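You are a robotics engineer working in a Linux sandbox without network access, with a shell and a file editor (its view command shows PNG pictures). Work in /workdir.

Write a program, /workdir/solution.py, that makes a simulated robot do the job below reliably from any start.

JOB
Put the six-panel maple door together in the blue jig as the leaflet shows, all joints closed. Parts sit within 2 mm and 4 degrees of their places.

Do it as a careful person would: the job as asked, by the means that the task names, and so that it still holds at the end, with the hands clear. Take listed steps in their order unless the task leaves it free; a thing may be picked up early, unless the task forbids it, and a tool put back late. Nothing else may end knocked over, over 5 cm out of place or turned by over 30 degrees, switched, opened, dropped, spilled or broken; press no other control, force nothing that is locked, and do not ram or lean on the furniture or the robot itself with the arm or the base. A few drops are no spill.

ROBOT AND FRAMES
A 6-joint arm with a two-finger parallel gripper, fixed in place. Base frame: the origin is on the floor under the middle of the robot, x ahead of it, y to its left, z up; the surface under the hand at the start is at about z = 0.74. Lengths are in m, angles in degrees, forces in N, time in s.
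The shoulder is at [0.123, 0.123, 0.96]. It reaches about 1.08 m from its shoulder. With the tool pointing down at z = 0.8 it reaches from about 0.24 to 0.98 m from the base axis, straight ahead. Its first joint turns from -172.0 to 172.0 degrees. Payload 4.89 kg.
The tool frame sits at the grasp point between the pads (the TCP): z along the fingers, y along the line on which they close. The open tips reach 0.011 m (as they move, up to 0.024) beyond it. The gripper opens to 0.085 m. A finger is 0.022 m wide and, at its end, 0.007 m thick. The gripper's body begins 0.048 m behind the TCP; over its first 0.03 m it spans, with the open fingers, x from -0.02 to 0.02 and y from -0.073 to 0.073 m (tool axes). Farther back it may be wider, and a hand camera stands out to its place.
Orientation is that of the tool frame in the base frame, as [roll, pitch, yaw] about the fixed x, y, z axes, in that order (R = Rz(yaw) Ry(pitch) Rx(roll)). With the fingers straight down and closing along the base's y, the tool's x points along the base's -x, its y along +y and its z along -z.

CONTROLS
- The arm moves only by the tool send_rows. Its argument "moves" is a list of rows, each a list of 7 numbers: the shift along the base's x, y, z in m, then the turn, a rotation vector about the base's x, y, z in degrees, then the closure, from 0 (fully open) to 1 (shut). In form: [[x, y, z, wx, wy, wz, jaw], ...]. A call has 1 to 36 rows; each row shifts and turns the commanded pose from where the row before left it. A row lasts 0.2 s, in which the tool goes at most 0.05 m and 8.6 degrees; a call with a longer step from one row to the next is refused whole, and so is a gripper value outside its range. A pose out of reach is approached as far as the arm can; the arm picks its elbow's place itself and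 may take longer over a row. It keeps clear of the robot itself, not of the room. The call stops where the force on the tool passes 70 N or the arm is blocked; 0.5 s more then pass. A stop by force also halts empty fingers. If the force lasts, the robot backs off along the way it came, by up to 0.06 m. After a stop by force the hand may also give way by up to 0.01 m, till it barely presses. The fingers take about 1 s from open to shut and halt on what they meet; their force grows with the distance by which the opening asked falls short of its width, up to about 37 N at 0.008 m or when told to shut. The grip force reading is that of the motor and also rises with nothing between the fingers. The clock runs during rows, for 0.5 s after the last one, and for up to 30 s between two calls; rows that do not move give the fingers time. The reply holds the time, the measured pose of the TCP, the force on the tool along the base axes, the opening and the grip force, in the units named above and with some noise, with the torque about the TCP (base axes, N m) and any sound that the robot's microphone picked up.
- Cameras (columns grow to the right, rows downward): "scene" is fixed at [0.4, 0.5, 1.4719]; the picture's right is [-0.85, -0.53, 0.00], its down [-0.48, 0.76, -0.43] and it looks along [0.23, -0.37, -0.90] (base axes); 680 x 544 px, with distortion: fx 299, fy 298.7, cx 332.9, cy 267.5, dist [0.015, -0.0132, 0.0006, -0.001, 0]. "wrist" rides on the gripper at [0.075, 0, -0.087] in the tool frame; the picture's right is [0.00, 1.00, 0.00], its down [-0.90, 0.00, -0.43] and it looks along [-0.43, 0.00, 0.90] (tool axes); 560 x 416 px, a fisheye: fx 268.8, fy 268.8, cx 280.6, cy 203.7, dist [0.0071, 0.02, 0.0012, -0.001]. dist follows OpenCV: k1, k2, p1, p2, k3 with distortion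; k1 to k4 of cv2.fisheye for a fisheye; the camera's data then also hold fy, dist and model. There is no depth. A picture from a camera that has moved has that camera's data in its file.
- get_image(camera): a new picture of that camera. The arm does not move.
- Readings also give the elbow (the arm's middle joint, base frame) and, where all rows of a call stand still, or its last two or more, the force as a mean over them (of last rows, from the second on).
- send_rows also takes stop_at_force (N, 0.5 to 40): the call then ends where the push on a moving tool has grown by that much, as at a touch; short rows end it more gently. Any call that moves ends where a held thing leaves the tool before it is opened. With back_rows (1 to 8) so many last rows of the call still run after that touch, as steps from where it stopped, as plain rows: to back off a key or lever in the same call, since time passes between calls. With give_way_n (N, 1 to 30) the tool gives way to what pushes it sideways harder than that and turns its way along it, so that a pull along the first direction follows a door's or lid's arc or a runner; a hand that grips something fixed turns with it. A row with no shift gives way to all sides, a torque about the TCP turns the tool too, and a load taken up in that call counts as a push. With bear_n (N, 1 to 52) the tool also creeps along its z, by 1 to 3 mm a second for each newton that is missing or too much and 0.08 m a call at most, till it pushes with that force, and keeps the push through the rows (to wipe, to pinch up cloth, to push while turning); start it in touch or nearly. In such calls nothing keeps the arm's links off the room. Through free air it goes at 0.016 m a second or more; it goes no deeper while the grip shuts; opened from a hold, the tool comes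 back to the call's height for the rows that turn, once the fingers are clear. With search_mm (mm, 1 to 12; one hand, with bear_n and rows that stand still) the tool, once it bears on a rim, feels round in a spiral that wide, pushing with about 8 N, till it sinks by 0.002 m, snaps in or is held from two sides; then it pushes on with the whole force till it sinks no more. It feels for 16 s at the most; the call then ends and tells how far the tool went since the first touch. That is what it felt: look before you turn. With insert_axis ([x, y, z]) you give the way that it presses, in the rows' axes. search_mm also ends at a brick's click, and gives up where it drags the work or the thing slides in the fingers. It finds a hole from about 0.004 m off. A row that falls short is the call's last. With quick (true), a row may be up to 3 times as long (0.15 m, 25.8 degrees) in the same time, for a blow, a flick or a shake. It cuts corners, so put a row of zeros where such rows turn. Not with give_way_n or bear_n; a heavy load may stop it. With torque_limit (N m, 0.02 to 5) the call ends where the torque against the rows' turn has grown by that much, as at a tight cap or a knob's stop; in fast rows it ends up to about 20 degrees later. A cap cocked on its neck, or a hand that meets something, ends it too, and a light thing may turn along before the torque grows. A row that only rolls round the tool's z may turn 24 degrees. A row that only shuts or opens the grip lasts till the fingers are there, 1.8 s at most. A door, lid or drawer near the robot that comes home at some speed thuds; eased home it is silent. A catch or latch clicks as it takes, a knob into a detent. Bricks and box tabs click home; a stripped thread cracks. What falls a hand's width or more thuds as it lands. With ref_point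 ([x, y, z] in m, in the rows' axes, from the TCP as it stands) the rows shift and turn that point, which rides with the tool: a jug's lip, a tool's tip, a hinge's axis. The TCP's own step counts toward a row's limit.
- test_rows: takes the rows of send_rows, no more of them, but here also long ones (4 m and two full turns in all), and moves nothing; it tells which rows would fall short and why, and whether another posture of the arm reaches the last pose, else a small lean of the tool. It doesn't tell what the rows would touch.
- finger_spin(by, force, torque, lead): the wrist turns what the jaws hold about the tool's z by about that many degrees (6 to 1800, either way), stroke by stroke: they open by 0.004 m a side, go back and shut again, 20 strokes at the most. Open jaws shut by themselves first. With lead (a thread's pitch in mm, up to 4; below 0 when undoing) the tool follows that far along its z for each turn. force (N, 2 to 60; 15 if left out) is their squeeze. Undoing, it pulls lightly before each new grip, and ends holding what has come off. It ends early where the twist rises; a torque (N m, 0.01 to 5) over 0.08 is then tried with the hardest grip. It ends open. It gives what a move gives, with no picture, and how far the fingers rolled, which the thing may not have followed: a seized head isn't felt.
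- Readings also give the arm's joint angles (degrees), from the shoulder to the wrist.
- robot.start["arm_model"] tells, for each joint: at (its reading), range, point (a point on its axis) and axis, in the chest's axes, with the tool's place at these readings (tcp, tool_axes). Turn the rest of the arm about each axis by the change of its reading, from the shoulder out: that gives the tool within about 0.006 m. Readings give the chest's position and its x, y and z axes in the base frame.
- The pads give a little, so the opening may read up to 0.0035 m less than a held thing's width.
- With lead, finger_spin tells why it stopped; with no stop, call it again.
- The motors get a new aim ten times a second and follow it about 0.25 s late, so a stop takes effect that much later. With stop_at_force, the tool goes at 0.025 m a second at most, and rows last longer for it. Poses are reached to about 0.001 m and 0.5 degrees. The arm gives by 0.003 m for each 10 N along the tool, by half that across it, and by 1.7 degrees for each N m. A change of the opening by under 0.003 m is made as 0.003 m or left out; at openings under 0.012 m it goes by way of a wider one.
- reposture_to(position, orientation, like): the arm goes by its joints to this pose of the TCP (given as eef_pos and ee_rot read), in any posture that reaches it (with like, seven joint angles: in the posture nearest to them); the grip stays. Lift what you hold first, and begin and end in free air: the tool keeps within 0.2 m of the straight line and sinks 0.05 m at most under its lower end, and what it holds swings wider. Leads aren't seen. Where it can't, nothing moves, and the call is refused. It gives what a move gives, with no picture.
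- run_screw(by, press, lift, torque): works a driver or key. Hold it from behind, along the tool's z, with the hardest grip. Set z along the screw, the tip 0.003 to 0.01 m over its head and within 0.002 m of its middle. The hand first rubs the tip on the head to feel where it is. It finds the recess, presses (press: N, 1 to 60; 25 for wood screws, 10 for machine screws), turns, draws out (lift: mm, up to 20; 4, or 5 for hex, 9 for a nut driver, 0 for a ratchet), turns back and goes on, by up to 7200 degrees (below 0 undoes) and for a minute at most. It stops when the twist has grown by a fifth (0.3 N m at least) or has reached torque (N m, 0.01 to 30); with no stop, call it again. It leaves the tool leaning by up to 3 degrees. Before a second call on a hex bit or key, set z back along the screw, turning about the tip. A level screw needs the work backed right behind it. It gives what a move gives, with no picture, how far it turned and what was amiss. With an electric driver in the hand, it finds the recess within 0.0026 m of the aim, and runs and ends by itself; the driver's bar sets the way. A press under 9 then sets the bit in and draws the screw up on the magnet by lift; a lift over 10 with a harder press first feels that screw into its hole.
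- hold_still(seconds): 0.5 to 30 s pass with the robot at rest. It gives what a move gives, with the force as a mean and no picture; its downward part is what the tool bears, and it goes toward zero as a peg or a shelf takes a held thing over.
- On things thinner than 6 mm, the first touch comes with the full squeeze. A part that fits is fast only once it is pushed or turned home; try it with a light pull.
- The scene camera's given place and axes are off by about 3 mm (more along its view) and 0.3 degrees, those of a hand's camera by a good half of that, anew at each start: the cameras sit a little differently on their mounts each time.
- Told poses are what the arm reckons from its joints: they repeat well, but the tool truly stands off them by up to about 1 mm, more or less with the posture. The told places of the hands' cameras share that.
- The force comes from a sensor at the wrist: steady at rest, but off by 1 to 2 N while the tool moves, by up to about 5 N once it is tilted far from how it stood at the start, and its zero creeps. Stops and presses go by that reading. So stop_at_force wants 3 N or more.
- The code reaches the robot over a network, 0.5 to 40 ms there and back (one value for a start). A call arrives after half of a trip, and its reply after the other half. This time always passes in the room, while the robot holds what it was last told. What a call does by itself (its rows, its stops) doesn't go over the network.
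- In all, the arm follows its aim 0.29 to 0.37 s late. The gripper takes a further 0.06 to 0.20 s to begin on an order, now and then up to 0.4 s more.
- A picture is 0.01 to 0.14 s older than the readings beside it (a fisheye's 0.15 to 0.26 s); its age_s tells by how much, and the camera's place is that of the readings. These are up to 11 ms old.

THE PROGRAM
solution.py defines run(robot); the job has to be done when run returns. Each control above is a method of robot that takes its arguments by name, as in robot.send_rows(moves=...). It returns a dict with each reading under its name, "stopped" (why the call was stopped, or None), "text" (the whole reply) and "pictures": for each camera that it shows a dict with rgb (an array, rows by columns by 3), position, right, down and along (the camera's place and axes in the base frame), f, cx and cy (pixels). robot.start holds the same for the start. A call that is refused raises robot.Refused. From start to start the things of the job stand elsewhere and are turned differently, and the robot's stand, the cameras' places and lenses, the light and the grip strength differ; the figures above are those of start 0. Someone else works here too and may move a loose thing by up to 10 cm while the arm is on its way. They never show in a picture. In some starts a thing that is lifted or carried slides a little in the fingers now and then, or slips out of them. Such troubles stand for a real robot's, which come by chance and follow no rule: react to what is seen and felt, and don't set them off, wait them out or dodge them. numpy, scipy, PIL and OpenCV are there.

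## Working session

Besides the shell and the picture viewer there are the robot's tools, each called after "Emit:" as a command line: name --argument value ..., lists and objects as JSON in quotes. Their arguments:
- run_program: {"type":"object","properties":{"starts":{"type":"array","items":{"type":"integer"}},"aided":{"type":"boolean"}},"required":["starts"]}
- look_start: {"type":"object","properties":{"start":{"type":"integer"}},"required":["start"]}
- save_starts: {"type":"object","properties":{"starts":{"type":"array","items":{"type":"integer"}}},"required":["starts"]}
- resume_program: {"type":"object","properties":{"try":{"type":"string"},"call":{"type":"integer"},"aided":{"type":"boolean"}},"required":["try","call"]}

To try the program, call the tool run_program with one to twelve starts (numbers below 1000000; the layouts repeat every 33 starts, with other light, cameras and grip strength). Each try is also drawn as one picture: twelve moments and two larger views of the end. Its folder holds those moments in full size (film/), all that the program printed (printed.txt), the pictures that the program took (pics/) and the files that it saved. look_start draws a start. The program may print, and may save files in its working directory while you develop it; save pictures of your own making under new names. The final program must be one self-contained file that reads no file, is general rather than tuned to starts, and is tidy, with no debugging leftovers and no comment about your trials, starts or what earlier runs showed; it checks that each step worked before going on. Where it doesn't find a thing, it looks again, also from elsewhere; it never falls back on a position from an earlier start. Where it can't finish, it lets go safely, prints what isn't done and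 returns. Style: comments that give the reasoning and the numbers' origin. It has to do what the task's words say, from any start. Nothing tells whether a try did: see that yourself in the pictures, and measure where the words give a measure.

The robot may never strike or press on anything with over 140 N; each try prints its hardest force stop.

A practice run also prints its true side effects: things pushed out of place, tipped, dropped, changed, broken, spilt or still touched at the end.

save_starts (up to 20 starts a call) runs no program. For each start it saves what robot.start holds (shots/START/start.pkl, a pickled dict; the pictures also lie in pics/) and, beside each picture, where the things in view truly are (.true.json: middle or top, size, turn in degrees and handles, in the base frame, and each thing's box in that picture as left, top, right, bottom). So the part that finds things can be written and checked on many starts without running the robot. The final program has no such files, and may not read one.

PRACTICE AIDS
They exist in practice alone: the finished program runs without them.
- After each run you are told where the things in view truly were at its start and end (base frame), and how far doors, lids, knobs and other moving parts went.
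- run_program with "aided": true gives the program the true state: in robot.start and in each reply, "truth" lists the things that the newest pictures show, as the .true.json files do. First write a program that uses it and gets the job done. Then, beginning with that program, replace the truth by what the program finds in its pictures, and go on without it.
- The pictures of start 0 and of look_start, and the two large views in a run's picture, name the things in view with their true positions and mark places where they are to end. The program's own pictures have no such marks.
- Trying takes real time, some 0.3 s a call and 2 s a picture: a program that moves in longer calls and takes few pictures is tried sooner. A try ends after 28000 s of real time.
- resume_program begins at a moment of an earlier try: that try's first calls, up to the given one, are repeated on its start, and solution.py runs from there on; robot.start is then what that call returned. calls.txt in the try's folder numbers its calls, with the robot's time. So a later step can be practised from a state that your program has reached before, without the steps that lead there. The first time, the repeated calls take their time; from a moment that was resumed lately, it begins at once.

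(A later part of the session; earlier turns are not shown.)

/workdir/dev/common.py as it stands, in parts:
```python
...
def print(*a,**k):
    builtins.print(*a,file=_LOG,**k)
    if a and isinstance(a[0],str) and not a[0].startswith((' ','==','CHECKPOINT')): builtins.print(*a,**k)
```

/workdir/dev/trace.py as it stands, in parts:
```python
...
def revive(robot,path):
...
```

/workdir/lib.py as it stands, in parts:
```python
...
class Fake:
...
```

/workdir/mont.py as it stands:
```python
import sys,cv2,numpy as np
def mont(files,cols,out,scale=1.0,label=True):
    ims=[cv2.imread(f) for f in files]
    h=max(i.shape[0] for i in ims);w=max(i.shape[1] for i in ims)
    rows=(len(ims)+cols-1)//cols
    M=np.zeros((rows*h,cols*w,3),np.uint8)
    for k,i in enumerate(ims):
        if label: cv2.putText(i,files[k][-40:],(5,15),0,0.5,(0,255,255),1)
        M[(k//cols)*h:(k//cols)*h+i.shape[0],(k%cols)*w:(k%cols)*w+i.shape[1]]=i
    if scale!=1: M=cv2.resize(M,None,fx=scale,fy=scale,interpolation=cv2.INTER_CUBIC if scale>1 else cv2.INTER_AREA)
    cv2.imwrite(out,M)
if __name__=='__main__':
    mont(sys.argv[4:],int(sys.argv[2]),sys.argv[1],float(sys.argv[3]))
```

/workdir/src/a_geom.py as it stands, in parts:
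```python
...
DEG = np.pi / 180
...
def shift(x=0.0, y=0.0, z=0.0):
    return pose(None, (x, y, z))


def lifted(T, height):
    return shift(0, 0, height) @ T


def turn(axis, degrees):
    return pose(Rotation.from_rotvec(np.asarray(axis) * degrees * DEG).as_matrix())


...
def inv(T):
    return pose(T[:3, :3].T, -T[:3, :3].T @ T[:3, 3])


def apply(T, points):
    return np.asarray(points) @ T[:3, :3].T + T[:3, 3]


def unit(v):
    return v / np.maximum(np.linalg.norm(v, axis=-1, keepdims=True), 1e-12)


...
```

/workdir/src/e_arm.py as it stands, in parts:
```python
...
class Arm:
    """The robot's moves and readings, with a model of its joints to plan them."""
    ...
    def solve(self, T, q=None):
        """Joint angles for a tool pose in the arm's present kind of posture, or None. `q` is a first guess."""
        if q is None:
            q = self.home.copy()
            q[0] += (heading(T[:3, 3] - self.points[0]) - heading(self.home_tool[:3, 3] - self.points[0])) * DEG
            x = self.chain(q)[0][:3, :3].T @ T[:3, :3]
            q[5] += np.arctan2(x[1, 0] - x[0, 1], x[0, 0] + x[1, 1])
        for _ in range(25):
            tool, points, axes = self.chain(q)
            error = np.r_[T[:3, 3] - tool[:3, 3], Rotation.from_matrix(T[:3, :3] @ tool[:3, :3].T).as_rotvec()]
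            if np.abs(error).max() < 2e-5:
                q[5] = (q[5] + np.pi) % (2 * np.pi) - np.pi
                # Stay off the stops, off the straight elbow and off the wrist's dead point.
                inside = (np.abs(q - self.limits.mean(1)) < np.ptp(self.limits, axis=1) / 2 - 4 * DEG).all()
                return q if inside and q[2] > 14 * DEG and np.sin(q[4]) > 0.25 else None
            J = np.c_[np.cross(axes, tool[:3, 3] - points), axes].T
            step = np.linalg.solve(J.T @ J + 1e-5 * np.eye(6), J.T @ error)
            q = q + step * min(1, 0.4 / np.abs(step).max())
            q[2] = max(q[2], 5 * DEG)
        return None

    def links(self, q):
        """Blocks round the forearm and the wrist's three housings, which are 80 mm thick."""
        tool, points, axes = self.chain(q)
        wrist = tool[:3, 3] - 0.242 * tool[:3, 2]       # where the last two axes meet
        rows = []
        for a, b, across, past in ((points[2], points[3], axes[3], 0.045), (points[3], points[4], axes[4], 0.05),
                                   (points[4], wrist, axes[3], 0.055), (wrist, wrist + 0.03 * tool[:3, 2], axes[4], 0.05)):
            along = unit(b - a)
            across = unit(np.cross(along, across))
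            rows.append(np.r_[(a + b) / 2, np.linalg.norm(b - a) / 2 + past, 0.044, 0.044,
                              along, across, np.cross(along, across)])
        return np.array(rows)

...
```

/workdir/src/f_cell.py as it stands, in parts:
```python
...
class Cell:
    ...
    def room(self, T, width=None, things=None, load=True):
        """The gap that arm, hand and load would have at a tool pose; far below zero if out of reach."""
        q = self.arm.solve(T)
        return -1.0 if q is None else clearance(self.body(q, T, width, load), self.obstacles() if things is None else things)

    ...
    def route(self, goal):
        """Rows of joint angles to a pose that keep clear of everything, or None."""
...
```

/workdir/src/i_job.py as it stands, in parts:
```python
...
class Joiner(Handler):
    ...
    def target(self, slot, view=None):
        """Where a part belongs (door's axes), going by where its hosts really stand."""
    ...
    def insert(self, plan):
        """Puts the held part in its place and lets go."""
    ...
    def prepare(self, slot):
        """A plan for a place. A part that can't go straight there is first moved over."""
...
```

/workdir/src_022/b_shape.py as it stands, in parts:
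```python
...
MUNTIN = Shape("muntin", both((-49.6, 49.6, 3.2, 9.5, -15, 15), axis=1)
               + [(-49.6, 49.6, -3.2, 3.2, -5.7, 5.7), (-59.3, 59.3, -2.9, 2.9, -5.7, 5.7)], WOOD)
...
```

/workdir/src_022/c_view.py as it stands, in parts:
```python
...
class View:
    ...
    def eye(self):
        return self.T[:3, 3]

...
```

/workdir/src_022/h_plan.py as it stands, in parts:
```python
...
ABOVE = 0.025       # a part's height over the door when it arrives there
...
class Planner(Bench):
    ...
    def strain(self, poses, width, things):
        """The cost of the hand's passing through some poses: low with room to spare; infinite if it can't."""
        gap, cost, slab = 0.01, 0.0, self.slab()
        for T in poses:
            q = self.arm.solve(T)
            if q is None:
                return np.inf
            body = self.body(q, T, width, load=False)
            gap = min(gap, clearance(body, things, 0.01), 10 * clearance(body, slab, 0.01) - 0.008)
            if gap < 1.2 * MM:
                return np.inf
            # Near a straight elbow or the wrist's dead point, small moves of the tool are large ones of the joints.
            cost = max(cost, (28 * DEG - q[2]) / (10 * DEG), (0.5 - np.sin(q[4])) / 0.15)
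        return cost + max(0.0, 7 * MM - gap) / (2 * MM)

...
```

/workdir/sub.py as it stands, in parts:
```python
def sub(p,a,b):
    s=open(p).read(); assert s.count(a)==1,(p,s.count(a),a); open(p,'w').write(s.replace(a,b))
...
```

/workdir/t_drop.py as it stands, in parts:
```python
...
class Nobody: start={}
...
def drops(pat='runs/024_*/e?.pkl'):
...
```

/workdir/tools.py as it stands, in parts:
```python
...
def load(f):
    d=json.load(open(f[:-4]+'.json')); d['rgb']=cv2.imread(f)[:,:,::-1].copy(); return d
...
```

```bash
cd /workdir && cat dev/common.py dev/trace.py dev/e5.py dev/drop.py dev/e7.py lib.py t_drop.py t_view.py t_hold.py; ls; ls runs | tail -50
```

```text
import pickle, json, time, os, sys
np.set_printoptions(precision=2, suppress=True, linewidth=170)
def show(T): return f"{np.round(T[:3,3]*1e3,1)}"
def diff(A,B):
    v=numbers(inv(A)@B); return f"{np.round(v[:3]*1e3,2)}{np.round(v[3:]/DEG,2)}"
def draw(view,name,items,scale=2):
    im=cv2.resize(view.rgb.astype(np.uint8)[:,:,::-1],None,fx=scale,fy=scale,interpolation=cv2.INTER_CUBIC)
    for shape,T,others,sides in items:
        o=Outline(view,shape,T,others,sides)
        for p in o.uv: cv2.circle(im,tuple(int(round(x)) for x in (p+0.5)*scale-0.5),1,(0,255,0),-1)
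    cv2.imwrite(name,im)
def save(cell,name):
    r=cell.arm.robot; cell.arm.robot=None
    d=dict(cell.__dict__); d['arm']=dict(cell.arm.__dict__); d['arm'].pop('reply')
    ps=[cell.jig]+cell.parts
    d['held']=ps.index(cell.held) if cell.held else None
    d['parts']=[{**p.__dict__,'shape':p.shape.name} for p in ps]; d.pop('jig')
    d={k:v for k,v in d.items() if k not in ('views',)}
    pickle.dump(d,open(name+'.pkl','wb')); cell.arm.robot=r
    print('SAVED',name,'clock',cell.arm.reply['clock'])
def restore(robot,path,cls=None):
    d=pickle.load(open(path,'rb')); c=object.__new__(cls or Cell); c.__dict__.update(d)
    c.arm=object.__new__(Arm); c.arm.__dict__.update(d['arm']); c.arm.robot=robot
    S={s.name:s for s in globals().values() if isinstance(s,Shape)}
    ps=[]
    for x in d['parts']:
        p=Part(S[x['shape']],x['T']); p.__dict__.update({**x,'shape':p.shape}); ps.append(p)
    c.jig,c.parts=ps[0],ps[1:]; c.held=None if d['held'] is None else ps[d['held']]
    if 'eef_pos' in robot.start: c.arm.read(robot.start)
    return c
def seed(cell,n,jig):
    S={'maple stile':STILE,'end rail':END_RAIL,'middle rail':MIDDLE_RAIL,'door panel':PANEL,'maple muntin':MUNTIN}
    for t in json.load(open(f'/workdir/shots/{n}/pics/000_scene.true.json'))['things']:
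        if t['name'] in S: cell.parts.append(Part(S[t['name']],shift(*t['centre'])@turn(Z,t['yaw'])@turn(X,t['tilt'])))
    cell.jig=Part(JIG,shift(*jig,0.74)@turn(Z,90))
def state(a,tag,ref=None):
    print(tag,diff(ref,a.T) if ref is not None else show(a.T),'F',a.force,'Tq',a.torque,'w',round(a.width*1e3,1),a.stopped or '', 't',a.reply['clock'])
import builtins
_LOG=open('trace.txt','w',buffering=1)
def print(*a,**k):
    builtins.print(*a,file=_LOG,**k)
    if a and isinstance(a[0],str) and not a[0].startswith((' ','==','CHECKPOINT')): builtins.print(*a,**k)
_send=Arm.send; _look=Cell.look; _fit=Fit.__init__; _conf=Bench.confirm
CELL=[None]; LAST=[None]; NCALL=[0]; VERB=[1]
def who(k=2):
    import inspect as I
    names=[f.function for f in I.stack()[k:k+5]]
    return '<'.join(n for n in names if n not in ('line','send','run','<module>','grip','wrap','look_at','<genexpr>'))[:30]
class Counter:
    def __init__(s,r): s.r=r; s.start=r.start; s.Refused=r.Refused
    def __getattr__(s,k):
        f=getattr(s.r,k)
        def g(**kw):
            NCALL[0]+=1; r=f(**kw); LAST[0]=r
            if k=='get_image' and 'truth' in r: print(f'   [{NCALL[0]}] TRUTH',json.dumps([[t['name'],t['centre'],t['yaw'],t['tilt']] for t in r['truth']]))
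            if k!='get_image' and r.get('stopped') and 'as was asked' not in r['stopped']: print(f'   [{NCALL[0]}] TEXT',r['text'][:700].replace('\n',' | '))
            return r
        return g
def send(self,poses,still=0,**o):
    goal=poses[-1] if poses else self.aim
    ok=_send(self,poses,still,**o); c=CELL[0]; w=who()
    if VERB[0] and (not w.startswith(('travel','settle')) or not ok or VERB[0]>1):
        D=c.jig.T if c and c.jig else np.eye(4); s=''
        R=D[:3,:3].T
        if c and c.held is not None and c.jig: s=f' part {diff(D,self.T@c.hold)}' if abs((self.T@c.hold)[2,2])>2 else f' part {np.round(apply(inv(D),(self.T@c.hold)[:3,3])*1e3,1)}'
        print(f'   [{NCALL[0]}] {w} err {np.round(R@(self.T[:3,3]-goal[:3,3])*1e3,1)}{s} F {np.round(R@self.force,1)} Tq {np.round(R@self.torque,2)} w {self.width*1e3:.1f} {self.stopped or ""}',self.reply.get('sound') or '')
    return ok
Arm.send=send
def fit(self,views,shape,T,prior,others=(),sides=False,reach=3.0,within=9.0,frame=None):
    _fit(self,views,shape,T,prior,others,sides,reach,within,frame); w=who()
    if VERB[0] and 'detect' not in w and 'review' not in w:
        print(f'   [{NCALL[0]}] fit {w} {shape.name} {diff(T,self.T)} sup {self.support:.2f} n {self.count} sc {self.score:.2f} sig {np.round(self.sigma[:3]*1e3,1)}{np.round(self.sigma[3:]/DEG,1)}')
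        if w.startswith('proud'): draw(views[0],f'z{NCALL[0]:03d}_{w.split("<")[0]}.png',[(shape,self.T,others,sides)])
Fit.__init__=fit
def checkpoint(c,name):
    r=c.arm.robot; c.arm.robot=None; rep=c.arm.reply; c.arm.reply=None
    class P(pickle.Pickler):
        def persistent_id(s,o):
            if isinstance(o,Shape): return ('shape',o.name)
            if isinstance(o,type) and o.__name__ in ('Part','Slot','Arm','Plan','Joiner'): return ('class',o.__name__)
    def enc(o,memo):
        if isinstance(o,Shape): return ('@shape',o.name)
        if isinstance(o,(Part,Slot,Arm,Plan,Cell)):
            if id(o) in memo: return ('@ref',id(o))
            memo.add(id(o)); return ('@obj',id(o),type(o).__name__,{k:enc(v,memo) for k,v in o.__dict__.items()})
        if isinstance(o,list): return [enc(v,memo) for v in o]
        return o
    pickle.dump((NCALL[0],enc(c,set())),open(name+'.pkl','wb')); c.arm.robot=r; c.arm.reply=rep
    print('CHECKPOINT',name,'call',NCALL[0],'clock',rep['clock'])
def revive(robot,path):
    n,d=pickle.load(open(path,'rb')); NCALL[0]=n; memo={}
    S={s.name:s for s in globals().values() if isinstance(s,Shape)}
    def dec(o):
        if isinstance(o,tuple) and o and isinstance(o[0],str):
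            if o[0]=='@shape': return S[o[1]]
            if o[0]=='@ref': return memo[o[1]]
            if o[0]=='@obj':
                x=memo[o[1]]=object.__new__(globals()[o[2]]); x.__dict__.update({k:dec(v) for k,v in o[3].items()}); return x
        if isinstance(o,list): return [dec(v) for v in o]
        return o
    c=dec(d)
    for a,b in zip(sum(c.steps,[]),sum(leaflet(),[])): a.__dict__.update({k:v for k,v in b.__dict__.items() if k not in ('part','attitude')})
    c.arm.robot=Counter(robot); CELL[0]=c
    if 'eef_pos' in robot.start: c.arm.read(robot.start)
    return c
def begin(robot):
    c=Joiner(Counter(robot)); CELL[0]=c; return c

def look(self):
    v=_look(self); r=LAST[0]
    if 'truth' in r:
        for p in self.parts:
            ts=[t for t in r['truth'] if t['name'].split()[-1]==p.shape.kind]
            if p is self.held and ts:
                t=min(ts,key=lambda t:np.linalg.norm(np.array(t['centre'])-p.T[:3,3]))
                print(f'   [{NCALL[0]}] held truth-mine (door)',np.round(self.jig.T[:3,:3].T@(np.array(t['centre'])-p.T[:3,3])*1e3,1),t['yaw'],t['tilt'])
        for t in r['truth']:
            ps=[p for p in self.parts if p.shape.kind==t['name'].split()[-1]]
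            if ps and not self.missing():
                d=min((np.array(t['centre'])-p.T[:3,3] for p in ps),key=np.linalg.norm)
                if np.linalg.norm(d)>0.004: print(f'   [{NCALL[0]}] OFF',t['name'],t['centre'],t['yaw'],t['tilt'],np.round(d*1e3))
    return v
Cell.look=look

_ch=Handler.check_hold
def check_hold(self):
    old=self.hold; v=_ch(self); p=self.held; r=LAST[0]
    ts=[t for t in r.get('truth',[]) if t['name'].split()[-1]==p.shape.kind]
    t=min(ts,key=lambda t:np.linalg.norm(np.array(t['centre'])-p.T[:3,3])) if ts else None
    pickle.dump(dict(rgb=v.rgb.astype(np.uint8),view={k:x for k,x in v.__dict__.items() if k not in ('rgb','smooth')},hold=old,shape=p.shape.name,others=[(s.name,T) for s,T in self.others(p)],truth=t,jig=self.jig.T),open(f'h{NCALL[0]:03d}.pkl','wb'))
    print(f'   [{NCALL[0]}] HOLD {p.shape.name} change',diff(old,self.hold),'after',np.round(self.jig.T[:3,:3].T@(np.array(t['centre'])-p.T[:3,3])*1e3,1) if t else '')
    draw(v,f'z{NCALL[0]:03d}_hold.png',[(p.shape,p.T,self.others(p),True)])
    return v
Handler.check_hold=check_hold
def go_on(c):
    for i,slot in enumerate(s for step in c.steps for s in step):
        if slot.part: continue
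        checkpoint(c,f'c{i}'); print('==',slot.name)
        if i==1: c.keep_at(c.fetch_muntins)
        c.keep_at(c.put_in,slot)
    print('DONE')
def guarded(f):
    try: f()
    except Exception as e:
        import traceback; traceback.print_exc(file=_LOG); print('FAILED',repr(e),'at call',NCALL[0])
def run(robot):
    def f():
        c=begin(robot); c.survey(); print('   missing',c.missing(),'mount',diff(np.eye(4),c.mount),show(c.jig.T))
        go_on(c)
    guarded(f)
class Dropped(Exception): pass
FUSE=[None]; RNG=[None]; RAISE=[False]
_cget=Counter.__getattr__
def cget(s,k):
    g=_cget(s,k)
    if k!='send_rows': return g
    def h(moves,**o):
        if FUSE[0] is None or moves[0][6]<1:
            return g(moves=moves,**o)
        n=int(FUSE[0]/0.2)
        if n>=len(moves):
            FUSE[0]=max(0,FUSE[0]-0.2*len(moves)-0.6); return g(moves=moves,**o)
        FUSE[0]=None; jaw=max(0,1-(CELL[0].arm.width+0.006)/OPEN)
        rows=[list(m) for m in moves[:n+2]]
        for m in rows[n:]: m[6]=jaw
        g(moves=rows)
        r=dict(g(moves=[[0,0,0,0,0,0,1]])); r['stopped']='the held thing left the tool'
        print(f'   [{NCALL[0]}] DROP',CELL[0].held.shape.name,'at',r['eef_pos'])
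        if RAISE[0]: CELL[0].arm.read(r); CELL[0].arm.aim=CELL[0].arm.T; raise Dropped()
        return r
    return h
Counter.__getattr__=cget
_carry=Handler.carry; ARM=[None]
def carry(self,poses,**o):
    if ARM[0] is not None and who(2).startswith('pick'): FUSE[0],ARM[0]=ARM[0],None
    _carry(self,poses,**o)
Handler.carry=carry
_ch2=Handler.check_hold
def ch2(self):
    v=_ch2(self); self.arm.robot.get_image(camera='scene'); return v
Handler.check_hold=ch2
def drop_one(c,slot,k):
    r=c.arm.robot; before=r.get_image(camera='scene')['truth']
    plan=c.prepare(slot); ARM[0]=RNG[0].uniform(1.4,8.5); t=ARM[0]
    try:
        c.pick(plan); c.insert(plan); FUSE[0]=None; return
    except Dropped: pass
    except Trouble as e:
        FUSE[0]=None; print('real trouble',e)
        if c.arm.width>0.003: raise
    part=c.held; c.held=None; c.parts.remove(part); part.T=c.arm.T@c.hold
    r.hold_still(seconds=1); c.withdraw()
    views=[]; n0=NCALL[0]
    v=c.overlook(np.r_[part.T[:2,3],c.bench],0.34); views.append(NCALL[0])
    now=LAST[0]['truth']+r.get_image(camera='scene')['truth']
    new=[x for x in now if x['name'].split()[-1]==part.shape.kind and min(np.linalg.norm(np.subtract(x['centre'],y['centre'])) for y in before)>0.003]
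    print('  LANDED',part.shape.name,f't {t:.1f} from',np.round(apply(inv(c.jig.T),part.T[:3,3])*1e3),[(np.round(apply(inv(c.jig.T),x['centre'])*1e3).tolist(),x['yaw'],x['tilt'],x['foot_top_z']) for x in new[:1]])
    if new:
        x=new[0]; at=np.array(x['centre']); toward=heading(c.arm.points[0]-at)
        for yaw in (toward+50,toward-50):
            if c.look_at(at,[(0.26,s,yaw+d) for d in (0,20,-20) for s in (35,45,25)]): views.append(NCALL[0])
    checkpoint(c,f'd{k}'); pickle.dump(dict(views=views,shape=part.shape.name,T=part.T,new=new),open(f'e{k}.pkl','wb'))
    if new:
        h=part.shape.half.max()
        c.keep_off.append(blocks([(-0.02,0.02),(-0.02,0.02),(x['foot_top_z'][0],x['foot_top_z'][1])],shift(at[0],at[1],0)))
def run(robot):
    def f():
        seed=int(abs(sum(robot.start['eef_pos']))*1e4); RNG[0]=np.random.default_rng(seed); RAISE[0]=True
        c=begin(robot); c.survey(); print('   missing',c.missing(),'mount',diff(np.eye(4),c.mount),show(c.jig.T))
        c.arm.robot.get_image(camera='scene'); checkpoint(c,'c0')
        slots=sum(c.steps,[]); group=seed%3
        c.keep_at(c.put_in,slots[0]); c.keep_at(c.fetch_muntins)
        if group:
            for s in slots[1:5]: c.keep_at(c.put_in,s)
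        if group==2:
            for s in slots[5:8]: c.keep_at(c.put_in,s)
        Bench.missing=lambda self:[]
        for k,s in enumerate([slots[1:5]+slots[8:11],slots[5:11],slots[8:]][group]):
            try: drop_one(c,s,k)
            except Trouble as e:
                print('skip',e)
                if c.held: return
                c.withdraw()
    guarded(f)
import glob,sys,json,os,time,pickle
exec(''.join(open(p).read() for p in sorted(glob.glob('/workdir/src/[a-y]_*.py'))))
from tools import load
np.set_printoptions(precision=3,suppress=True,linewidth=160)
class Fake:
    def __init__(s,n=0): s.start=pickle.load(open(f'/workdir/shots/{n}/start.pkl','rb'))
import re
def picfile(run,n):
    calls=[int(l.split()[0]) for l in open(f'runs/{run}/calls.txt') if 'get_image' in l and l[0].isdigit()]
    files=sorted(glob.glob(f'runs/{run}/pics/*.png'),key=lambda f:int(os.path.basename(f).split('_')[0]))
    return files[calls.index(n)-len(calls)]
def getview(run,n,mount=None):
    v=View(load(picfile(run,n)))
    if mount is not None: v.T=v.told@mount
    v.tool=v.told@inv(CAMERA); return v
def truth(run,n):
    for l in open(f'runs/{run}/trace.txt'):
        if f'[{n}] TRUTH' in l: return json.loads(l.split('TRUTH')[1])
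def mount(run):
    l=[l for l in open(f'runs/{run}/trace.txt') if 'mount' in l][0]
    v=[float(x) for x in re.findall(r'-?\d+\.\d*',l.split('mount')[1])][:6]
    return motion(np.r_[np.array(v[:3])*MM,np.array(v[3:])*DEG])
from lib import *
exec(open('dev/common.py').read().split('import builtins')[0])
_src=open('dev/trace.py').read(); exec(_src[_src.index('def revive'):_src.index('def begin')]); NCALL=[0]; CELL=[None]
Counter=lambda r:r
class Nobody: start={}
def mask_hand(v,width):
    hand = np.zeros(v.valid.shape, np.uint8)
    for points in hand_outline(width):
        cv2.fillConvexPoly(hand, cv2.convexHull(v.project(apply(v.tool, points)).astype(np.int32)), 1)
    v.valid[cv2.dilate(hand, np.ones((9, 9))) > 0] = 0
def drops(pat='runs/024_*/e?.pkl'):
    for f in sorted(glob.glob(pat)):
        run=f.split('/')[1]; k=f[-5]; e=pickle.load(open(f,'rb'))
        c=revive(Nobody(),f'runs/{run}/d{k}.pkl'); vs=[]
        for n in e['views']:
            try: v=getview(run,n,c.mount)
            except ValueError: continue
            mask_hand(v,0.0); vs.append(v)
        yield run[9:]+'_'+k,c,e,vs
if __name__=='__main__':
    for name,c,e,vs in drops():
        for i,v in enumerate(vs): cv2.imwrite(f'view/d_{name}_{i}.png',v.rgb.astype(np.uint8)[:,:,::-1])
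        print(name,e['shape'],len(vs),end='; ')
from lib import *
exec(open('dev/common.py').read().replace("'trace.txt'","'/dev/null'").split('import builtins')[0]); exec(open('dev/trace.py').read())
f=Fake(4); f.Refused=Exception; st=f.start; f.start={}
c=revive(f,'runs/021_start4/c8.pkl'); slot=c.steps[3][0]; home=c.jig.T@slot.at; front=heading(c.jig.T[:3,1])
for d in (0.24,0.2,0.28,0.34):
  print(d,[[round(c.room(facing(apply(home,(0,0,0.007)),d,s,front+w))*1e3) for s in (50,40,60,30)] for w in (0,25,-25)])
g=facing(apply(home,(0,0,0.007)),0.24,50,front); print(c.route(g) is not None)
from lib import *
exec(open('dev/common.py').read())
S={s.name:s for s in list(globals().values()) if isinstance(s,Shape)}
def cases(pat='runs/022_*/h*.pkl'):
    for f in sorted(glob.glob(pat)):
        d=pickle.load(open(f,'rb'))
        v=object.__new__(View); v.__dict__.update(d['view']); v.rgb=d['rgb'].astype(np.float32); v.smooth=cv2.GaussianBlur(v.rgb,(0,0),0.6)
        yield f,v,S[d['shape']],d['hold'],[(S[n],T) for n,T in d['others']],d['truth'],d['jig']
if __name__=='__main__':
    for f,v,shape,hold,others,t,jig in cases('runs/022_start1[02]/h2*.pkl'):
        print(f,t); print(diff(np.eye(4),hold))
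ba.py
build.py
dev
lib.py
log.sh
meas.py
mont.py
pics
res.sh
runs
shots
solution.py
src
src_022
start0
stats.py
sub.py
t_arm.py
t_cal.py
t_det.py
t_det2.py
t_drop.py
t_face.py
t_find.py
t_flat.py
t_hold.py
t_hold2.py
t_hold3.py
t_jig.py
t_mask.py
t_mun.py
t_plan.py
t_plan2.py
t_plan3.py
t_prof.py
t_reach.py
t_view.py
tools.py
trace.txt
view
016_start0
017_start13
017_start17
017_start19
017_start41
017_start8
017_start9
018_start0
019_start0
020_start0
021_start1
021_start2
021_start3
021_start4
021_start5
021_start6
022_start1
022_start10
022_start11
022_start12
022_start14
022_start15
022_start16
022_start4
022_start5
022_start7
023_start0
023_start10
023_start11
023_start12
023_start14
023_start15
023_start16
023_start2
023_start3
023_start5
023_start6
023_start7
024_start33
024_start35
024_start36
024_start38
024_start39
024_start40
024_start43
024_start44
024_start45
024_start47
024_start48
024_start49
```

View /workdir/start0/pics/000_scene.png

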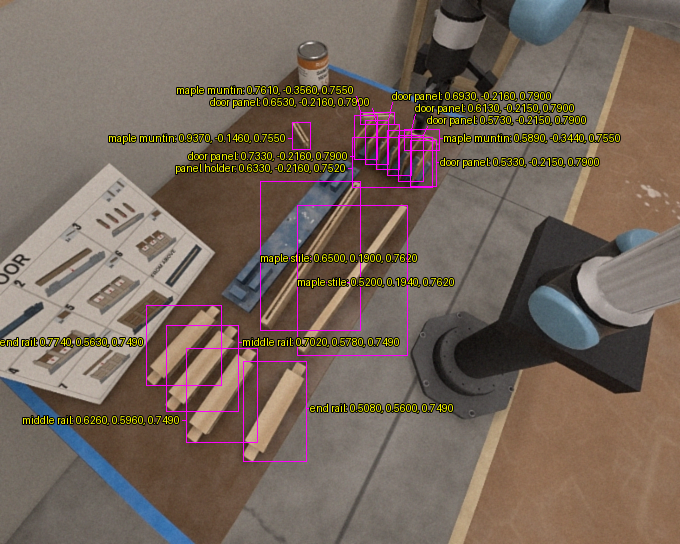

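```bash
cd /workdir && for d in runs/02[1-4]_*; do n=$(grep -c "TEXT.*left the tool" $d/trace.txt); if [ $n -gt 0 ]; then echo "--- $d"; grep -n "^==\|TEXT.*left the tool" $d/trace.txt | grep -B1 "left the tool" | grep -v "^--" | cut -c1-200; fi; done; sed -n 1,60p runs/022_start1/calls.txt | cut -c1-150 | head -20
```

```text
--- runs/021_start1
144:== middle rail
153:   [139] TEXT clock: 242.3 | eef_pos: [0.6737, 0.5725, 0.8271] | ee_rot: [-180.0, -44.9, 87.7] | ft_force: [1.3, 0.3, -1.2] | mean force: [1.3, 0.35, -0.95] | torque: [0.07, 0.08, 0.2] | gripper_w
--- runs/021_start5
608:== top stile
619:   [538] TEXT clock: 922.1 | eef_pos: [0.587, 0.2409, 0.8421] | ee_rot: [179.9, 0.2, 97.8] | ft_force: [-0.4, 0.5, 0.0] | mean force: [-0.03, 0.25, 0.03] | torque: [-0.09, -0.06, -0.05] | gripper_
--- runs/022_start12
51:== right end rail
86:   [82] TEXT clock: 171.8 | eef_pos: [0.8504, 0.5239, 0.8574] | ee_rot: [158.0, -39.2, 100.6] | ft_force: [-2.7, 2.5, 1.2] | torque: [-0.41, -0.19, -0.3] | gripper_width: 0.01 | finger_force: 1.2 |
247:== lower panel
256:   [216] TEXT clock: 403.2 | eef_pos: [0.71, -0.1493, 0.9002] | ee_rot: [179.9, -9.8, 75.1] | ft_force: [0.0, 0.7, 0.5] | torque: [-0.12, 0.01, 0.0] | gripper_width: 0.0 | finger_force: 21.8 | joi
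--- runs/022_start14
687:== top stile
699:   [576] TEXT clock: 1028.3 | eef_pos: [0.6661, 0.1516, 0.9769] | ee_rot: [179.7, 0.2, 85.7] | ft_force: [0.9, 0.2, -0.2] | torque: [-0.05, 0.13, 0.0] | gripper_width: 0.0 | finger_force: 18.7 | j
--- runs/022_start16
647:== upper panel
658:   [557] TEXT clock: 959.0 | eef_pos: [0.7641, 0.299, 1.0884] | ee_rot: [179.7, -0.2, 90.2] | ft_force: [-0.1, 0.2, 0.1] | torque: [-0.06, -0.03, 0.0] | gripper_width: 0.0 | finger_force: 32.8 | j
--- runs/022_start4
16:== lower stile
28:   [41] TEXT clock: 82.7 | eef_pos: [0.6904, 0.1507, 0.8394] | ee_rot: [-180.0, -0.2, 90.2] | ft_force: [-0.2, -0.6, -0.1] | mean force: [-0.08, -0.47, -0.28] | torque: [0.08, -0.01, 0.02] | grippe
--- runs/023_start12
80:   [62] TEXT clock: 126.8 | eef_pos: [0.6363, 0.0728, 0.8106] | ee_rot: [179.8, 29.8, 94.3] | ft_force: [1.4, -2.2, -1.8] | mean force: [1.89, -2.48, -2.04] | torque: [0.13, 0.1, -0.09] | gripper_w
--- runs/023_start14
28:   [39] TEXT clock: 78.8 | eef_pos: [0.789, 0.1508, 0.8871] | ee_rot: [-179.6, 0.3, 90.2] | ft_force: [0.0, 0.0, 0.4] | torque: [-0.02, -0.02, 0.03] | gripper_width: 0.0 | finger_force: 18.8 | join
--- runs/024_start39
145:   [109] TEXT clock: 208.8 | eef_pos: [0.5683, 0.5499, 0.8082] | ee_rot: [179.8, -44.9, -88.1] | ft_force: [0.0, 1.2, -0.5] | torque: [-0.08, -0.04, 0.01] | gripper_width: 0.0082 | finger_force: 0
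--- runs/024_start44
84:   [66] TEXT clock: 126.1 | eef_pos: [0.8225, 0.5811, 0.8252] | ee_rot: [179.6, -44.9, 88.4] | ft_force: [0.8, 0.5, -0.4] | mean force: [0.69, 0.58, -0.03] | torque: [0.0, 0.07, 0.11] | gripper_wid
--- runs/024_start47
375:   [229] TEXT clock: 403.6 | eef_pos: [0.7261, -0.2912, 0.8974] | ee_rot: [-179.9, -10.1, -106.8] | ft_force: [-0.6, -0.2, -0.5] | torque: [0.01, -0.09, -0.02] | gripper_width: 0.0 | finger_force:
1 3.7 s send_rows
2 3.8 s get_image
3 7.3 s send_rows
4 7.3 s get_image
5 11.0 s send_rows
6 11.1 s get_image
7 14.0 s send_rows
8 14.0 s get_image
9 18.5 s send_rows
10 18.6 s get_image
11 26.5 s send_rows
12 26.5 s get_image
13 31.2 s send_rows
14 31.3 s get_image
15 33.8 s send_rows
16 33.9 s get_image
17 37.4 s send_rows
18 37.4 s get_image
19 40.9 s send_rows
20 41.0 s get_image
```

```bash
cd /workdir && grep -n "no free way" -B12 -A3 runs/024_start36/trace.txt | grep -v TRUTH | cut -c1-200 | tail -30; ls runs/024_start36/*.pkl; grep -n "is not where\|moved" runs/02[1-4]_*/trace.txt | cut -c1-150
```

```text
726-CHECKPOINT d0 call 363 clock 667.4
728-   [365] pick<drop_one<f<guarded err [-0.3 -0.1  0.1] F [-0.4 -0.2  0.8] Tq [ 0.   -0.04 -0.  ] w 36.8  
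730-   [368] fit rest_fit<confirm<check<pick<dr muntin [ 0.01  0.05 -0.37][-0.    0.   -0.07] sup 0.96 n 123 sc 0.83 sig [0.1 0.  0.3][0.  0.  0.1]
731-   [369] pick<drop_one<f<guarded err [ 0.1 -0.8  0.1] F [ 0.3 -0.9  1.3] Tq [0.14 0.07 0.  ] w 36.8  
733-   [370] fit rest_fit<confirm<check<pick<dr muntin [-0.11  0.35 -0.52][0.   0.   0.01] sup 0.90 n 117 sc 0.73 sig [0.1 0.  0.2][0.  0.  0.1]
734-   [371] pick<drop_one<f<guarded err [ 0.1 -1.3 -0.2] F [-0.3 -0.6  1.4] Tq [ 0.11 -0.06  0.01] w 36.8  
735-   [372] pick<drop_one<f<guarded err [ 0.1 -1.3 -0.2] F [-0.2 -0.6  1.5] Tq [ 0.09 -0.05  0.01] w 18.9  
736-   [373] carry<carry<pick<drop_one<f err [ 0.4 -0.6 -0.2] part [-474.4  175.2   75. ] F [ 0.1 -0.5  0.3] Tq [ 0.14  0.01 -0.04] w 18.9  
737-   [374] withdraw<travel<insert<drop_on err [ 0.7 -0.6 -0.3] part [-474.1  175.2  124.9] F [ 0.3 -0.5  0.6] Tq [ 0.1   0.04 -0.03] w 18.9  
738:real trouble no free way for the arm
739:skip no free way for the arm
runs/024_start36/c0.pkl
runs/024_start36/d0.pkl
runs/024_start36/e0.pkl
runs/024_start36/h038.pkl
runs/024_start36/h068.pkl
runs/024_start36/h089.pkl
runs/024_start36/h106.pkl
runs/024_start36/h136.pkl
runs/024_start36/h168.pkl
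runs/024_start36/h198.pkl
runs/024_start36/h215.pkl
runs/024_start36/h247.pkl
runs/024_start36/h283.pkl
runs/024_start36/h321.pkl
runs/021_start1/trace.txt:395:a muntin is not where it was; trying again
runs/021_start1/trace.txt:401:a muntin is not where it was; trying again
runs/021_start1/trace.txt:407:a muntin is not where it was; trying again
runs/021_start1/trace.txt:413:a muntin is not where it was; trying again
runs/021_start1/trace.txt:419:a muntin is not where it was; trying again
runs/021_start1/trace.txt:425:a muntin is not where it was; trying again
runs/021_start1/trace.txt:431:a muntin is not where it was; trying again
runs/021_start1/trace.txt:437:a muntin is not where it was; trying again
runs/021_start2/trace.txt:90:a muntin is not where it was; trying again
runs/021_start3/trace.txt:643:a panel has been moved; trying again
runs/021_start4/trace.txt:307:a muntin is not where it was; trying again
runs/022_start1/trace.txt:402:a muntin is not where it was; trying again
runs/022_start1/trace.txt:408:a muntin is not where it was; trying again
runs/022_start1/trace.txt:414:a muntin is not where it was; trying again
runs/022_start1/trace.txt:420:a muntin is not where it was; trying again
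runs/022_start1/trace.txt:426:a muntin is not where it was; trying again
runs/022_start1/trace.txt:432:a muntin is not where it was; trying again
runs/022_start1/trace.txt:438:a muntin is not where it was; trying again
runs/022_start1/trace.txt:444:a muntin is not where it was; trying again
runs/022_start5/trace.txt:102:a rail is not where it was; trying again
runs/023_start0/trace.txt:254:a rail is not where it was; trying again
runs/023_start11/trace.txt:86:skip a rail is not where it was
runs/023_start12/trace.txt:156:a rail is not where it was; trying again
runs/023_start2/trace.txt:88:a muntin is not where it was; trying again
runs/024_start33/trace.txt:82:real trouble a rail is not where it was
runs/024_start33/trace.txt:83:skip a rail is not where it was
runs/024_start33/trace.txt:150:skip a rail is not where it was
runs/024_start36/trace.txt:89:a muntin is not where it was; trying again
runs/024_start38/trace.txt:508:real trouble a muntin is not where it was
runs/024_start38/trace.txt:509:skip a muntin is not where it was
runs/024_start40/trace.txt:84:a rail is not where it was; trying again
runs/024_start47/trace.txt:511:real trouble a muntin is not where it was
runs/024_start47/trace.txt:512:skip a muntin is not where it was
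```

```bash
cd /workdir && cat > t_route.py <<'E'
from t_drop import *
c=revive(Nobody(),'runs/024_start36/d0.pkl'); arm=c.arm
D=inv(c.jig.T)
for p in c.parts: print(p.shape.name,p.fitted,np.round(apply(D,p.T[:3,3])*1e3))
slots=sum(c.steps,[]); print([s.name for s in slots if not s.part])
slot=[s for s in slots if not s.part and s.shape is MUNTIN][0]
plan=c.prepare(slot); part=plan.part
print(plan.cost,np.round(apply(D,part.T[:3,3])*1e3))
c.held,c.hold=part,inv(plan.grip); arm.width=0.019
arm.T=lifted(part.T@plan.grip,0.11)
goal=lifted(c.target(slot)@shift(0,0.0315)@plan.attitude,slot.catches[0]+ABOVE)@inv(c.hold)
a,b=arm.solve(arm.T),arm.solve(goal); print(a/DEG,b/DEG,c.room(arm.T),c.room(goal))
print(c.route(goal) is not None)
E
python3 t_route.py
```

```text
stile False [ 52. 185.  23.]
stile True [ 0. -1. 35.]
middle rail True [ 73.  -0. 137.]
end rail True [217.  -0. 137.]
end rail True [-217.   -0.  137.]
middle rail True [-72.  -0. 137.]
panel True [ 0. -0. 89.]
panel True [-145.   -0.   89.]
panel True [145.  -0.  89.]
panel False [-351.  106.   50.]
panel False [-328.  183.   50.]
panel False [-330.  143.   50.]
muntin False [-536.  207.   15.]
muntin False [-475.  175.   15.]
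['muntin', 'muntin', 'muntin', 'upper panel', 'upper panel', 'upper panel', 'top stile']
1.6557944773956712 [-475.  175.   15.]
[ -35.     22.22  102.16  124.38   89.99 -170.83] [ -2.35  28.77  67.74  96.56  90.01 -92.41] 0.043498916539541944 0.024999933900528792
True
```

```bash
cd /workdir && grep "LANDED\|DROP" runs/024_start36/trace.txt; cat >> t_route.py <<'E'
import pickle
e=pickle.load(open('runs/024_start36/e0.pkl','rb')); print(e['new'])
for k in c.keep_off: print(np.round(apply(D,k[0,:3])*1e3),np.round(k[0,3:6]*1e3))
for yaw in range(-175,-160,2):
  pass
for dq in (-3,-1,0,1,3):
    arm.T=lifted(part.T@plan.grip,0.11)@turn(Z,dq); print(dq,arm.solve(arm.T)/DEG, c.route(goal) is not None)
E
python3 t_route.py | tail -18
```

```text
   [358] DROP muntin at [0.7591, 0.1064, 1.0457]
  LANDED muntin t 8.0 from [-144.   31.  281.] []
panel False [-351.  106.   50.]
panel False [-328.  183.   50.]
panel False [-330.  143.   50.]
muntin False [-536.  207.   15.]
muntin False [-475.  175.   15.]
['muntin', 'muntin', 'muntin', 'upper panel', 'upper panel', 'upper panel', 'top stile']
1.6557944773956712 [-475.  175.   15.]
[ -35.     22.22  102.16  124.38   89.99 -170.83] [ -2.35  28.77  67.74  96.56  90.01 -92.41] 0.043498916539541944 0.024999933900528792
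True
[]
[ 405. -282.  104.] [250. 103. 160.]
[-595. -340.   70.] [75. 80. 70.]
[-364.   27.   12.] [46. 21. 12.]
[-373.  -12.   12.] [46. 21. 12.]
[-355.   67.   12.] [46. 21. 12.]
[-351.  106.   12.] [46. 21. 12.]
[-328.  183.   12.] [46. 21. 12.]
[-330.  143.   12.] [46. 21. 12.]Traceback (most recent call last):
  File "/workdir/t_route.py", line 20, in <module>
    arm.T=lifted(part.T@plan.grip,0.11)@turn(Z,dq); print(dq,arm.solve(arm.T)/DEG, c.route(goal) is not None)
                                                             ~~~~~~~~~~~~~~~~^~~~
TypeError: unsupported operand type(s) for /: 'NoneType' and 'float'
```

```bash
cd /workdir && cat sub.py && python3 - <<'E'
from lib import *
a=Arm(Fake(0)); print(a.limits/DEG); print(a.points); print(a.axes); print(a.home/DEG)
E
python3 - <<'E'
import sys; sys.path.insert(0,'/workdir')
from sub import *
p='/workdir/src/e_arm.py'
sub(p,"""                inside = (np.abs(q - self.limits.mean(1)) < np.ptp(self.limits, axis=1) / 2 - 4 * DEG).all()
                return q if inside and q[2] > 14 * DEG and np.sin(q[4]) > 0.25 else None
""","""                return q if self.leeway(q) > 2 * DEG and q[2] > 14 * DEG and np.sin(q[4]) > 0.25 else None
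""")
sub(p,"""    def links(self, q):""","""    def leeway(self, q):
        \"\"\"The least angle between a joint and its stops.\"\"\"
        return min((q - self.limits[:, 0]).min(), (self.limits[:, 1] - q).min())

    def links(self, q):""")
p='/workdir/src/h_plan.py'
sub(p,"(0.5 - np.sin(q[4])) / 0.15)","(0.5 - np.sin(q[4])) / 0.15,\n                       (10 * DEG - self.arm.leeway(q)) / DEG)")
E
```

```text
def sub(p,a,b):
    s=open(p).read(); assert s.count(a)==1,(p,s.count(a),a); open(p,'w').write(s.replace(a,b))
def cut(p,a,b,new):
    s=open(p).read(); i=s.index(a); j=s.index(b,i) if b else len(s); open(p,'w').write(s[:i]+new+s[j:])
[[-170.  170.]
 [ -95.  112.]
 [   2.  164.]
 [ -66.  273.]
 [-170.  170.]
 [-175.  175.]]
[[ 0.06   0.     0.96 ]
 [ 0.123  0.123  0.96 ]
 [ 0.054  0.011  1.385]
 [ 0.387 -0.161  1.27 ]
 [ 0.445 -0.048  1.27 ]
 [ 0.534 -0.094  1.17 ]]
[[ 0.     0.     1.   ]
 [ 0.459  0.888  0.   ]
 [ 0.459  0.888  0.   ]
 [-0.459 -0.888  0.   ]
 [-0.888  0.459 -0.   ]
 [ 0.    -0.    -1.   ]]
[-27.34  -1.44 108.48 107.06  90.   -27.33]
```

```bash
cd /workdir && python3 t_drop.py && echo && python3 mont.py view/a.png 4 0.8 view/d_33_0_0.png view/d_35_0_1.png view/d_38_0_0.png view/d_39_1_0.png view/d_40_0_0.png view/d_43_1_1.png view/d_44_0_0.png view/d_45_1_0.png view/d_47_0_1.png view/d_48_0_0.png view/d_49_1_1.png view/d_45_3_1.png
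```

```text
33_1 middle rail 3; 33_2 middle rail 3; 33_4 muntin 3; 33_5 muntin 3; 33_6 muntin 3; 35_0 panel 1; 35_1 panel 1; 35_2 panel 1; 35_3 muntin 1; 36_0 muntin 1; 38_0 panel 3; 38_1 panel 3; 38_2 panel 3; 38_3 muntin 3; 38_4 muntin 3; 39_0 end rail 3; 39_1 middle rail 3; 40_0 panel 3; 40_1 panel 3; 40_2 panel 3; 40_3 muntin 1; 40_4 muntin 1; 40_5 muntin 1; 43_0 panel 1; 43_1 panel 1; 43_2 panel 1; 43_3 muntin 1; 43_4 muntin 1; 43_5 muntin 1; 45_0 muntin 3; 45_1 muntin 3; 45_2 muntin 3; 45_3 panel 3; 45_4 panel 3; 45_5 panel 1; 45_6 stile 3; 47_0 panel 3; 47_1 panel 3; 47_2 panel 3; 47_3 muntin 3; 47_4 muntin 3; 48_0 panel 3; 48_1 panel 3; 48_2 panel 3; 48_3 muntin 3; 48_4 muntin 3; 48_5 muntin 3; 49_0 muntin 3; 49_1 muntin 3; 49_2 muntin 1; 49_3 panel 1; [ WARN:0@0.007] global loadsave.cpp:275 findDecoder imread_('view/d_33_0_0.png'): can't open/read file: check file path/integrity
[ WARN:0@0.007] global loadsave.cpp:275 findDecoder imread_('view/d_35_0_1.png'): can't open/read file: check file path/integrity
[ WARN:0@0.020] global loadsave.cpp:275 findDecoder imread_('view/d_43_1_1.png'): can't open/read file: check file path/integrity
[ WARN:0@0.020] global loadsave.cpp:275 findDecoder imread_('view/d_44_0_0.png'): can't open/read file: check file path/integrity
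Traceback (most recent call last):
  File "/workdir/mont.py", line 13, in <module>
    mont(sys.argv[4:],int(sys.argv[2]),sys.argv[1],float(sys.argv[3]))
    ~~~~^^^^^^^^^^^^^^^^^^^^^^^^^^^^^^^^^^^^^^^^^^^^^^^^^^^^^^^^^^^^^^
  File "/workdir/mont.py", line 4, in mont
    h=max(i.shape[0] for i in ims);w=max(i.shape[1] for i in ims)
  File "/workdir/mont.py", line 4, in <genexpr>
    h=max(i.shape[0] for i in ims);w=max(i.shape[1] for i in ims)
          ^^^^^^^
AttributeError: 'NoneType' object has no attribute 'shape'
```

```bash
cd /workdir && cat > t_col.py <<'E'
from t_drop import *
def rays(view,step=2):
    v,u=np.indices(view.valid.shape)[:,::step,::step]
    p=(np.stack([u,v],-1)-view.centre)/view.f
    t=np.linspace(0,1.4,200); k=view.dist
    bent=t*(1+t*t*(k[0]+t*t*(k[1]+t*t*(k[2]+t*t*k[3]))))
    r=np.linalg.norm(p,axis=-1); a=np.interp(r,bent,t)
    return np.dstack([unit(p)*np.sin(a)[...,None],np.cos(a)])@view.T[:3,:3].T
def cast(boxes,T,eye,rays):
    start=apply(inv(T),eye); ray=(rays@T[:3,:3]).astype(np.float32); ray=1/np.where(np.abs(ray)<1e-9,1e-9,ray)
    best=np.full(rays.shape[:-1],np.inf,np.float32)
    for box in boxes:
        a,b=(box[:,0]-start)*ray,(box[:,1]-start)*ray
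        enter,leave=np.minimum(a,b).max(-1),np.maximum(a,b).min(-1)
        best=np.where((enter<leave)&(enter>0),np.minimum(best,enter),best)
    return best
if __name__=='__main__':
    tiles=[]
    for name,c,e,vs in drops():
        if name not in ('33_1','35_0','38_0','39_1','40_0','43_1','45_1','47_0','48_0','49_1','36_0','45_4'): continue
        img=np.full((416,560,3),255,np.uint8)
        for v in vs:
            R=rays(v); depth=np.where(R[...,2]<-0.3,(c.bench-v.eye[2])/np.minimum(R[...,2],-0.3),np.inf); 
            P=apply(inv(c.jig.T),v.eye+R*np.minimum(depth,9)[...,None]); lab=np.where((np.abs(P[...,0])<0.62)&(np.abs(P[...,1])<0.22),1,0)
            for p in [c.jig]+c.parts:
                d=cast(p.shape.hull,p.T,v.eye,R); lab[d<depth]={'jig':2,'panel':4}.get(p.shape.kind,3); depth=np.minimum(d,depth)
            lab[v.valid[::2,::2]==0]=0
            col=cv2.GaussianBlur(v.rgb,(0,0),1.0)[::2,::2]+2; L=np.log(col)
            for k,bgr in ((1,(90,90,90)),(2,(255,0,0)),(3,(0,170,0)),(4,(0,0,255))):
                m=cv2.erode((lab==k).astype(np.uint8),np.ones((3,3)))>0
                x=L[m]; x=x[np.random.permutation(len(x))[:1500]]
                rb=x[:,0]-x[:,2]; g=x[:,1]-(x[:,0]+x[:,2])/2; br=x[:,1]
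                for a,b,cc in zip(rb,g,br):
                    cv2.circle(img,(int(80+a*150),int(400-(cc-2.5)*120)),0,bgr,-1)
                    cv2.circle(img,(int(330+a*150),int(208-b*900)),0,bgr,-1)
        cv2.putText(img,name,(5,15),0,0.5,(0,0,0)); tiles.append(img)
    cv2.imwrite('view/a.png',cv2.resize(np.vstack([np.hstack(tiles[i:i+4]) for i in (0,4,8)]),None,fx=0.85,fy=0.85,interpolation=cv2.INTER_AREA))
E
python3 t_col.py
```

```text
(no output)
```

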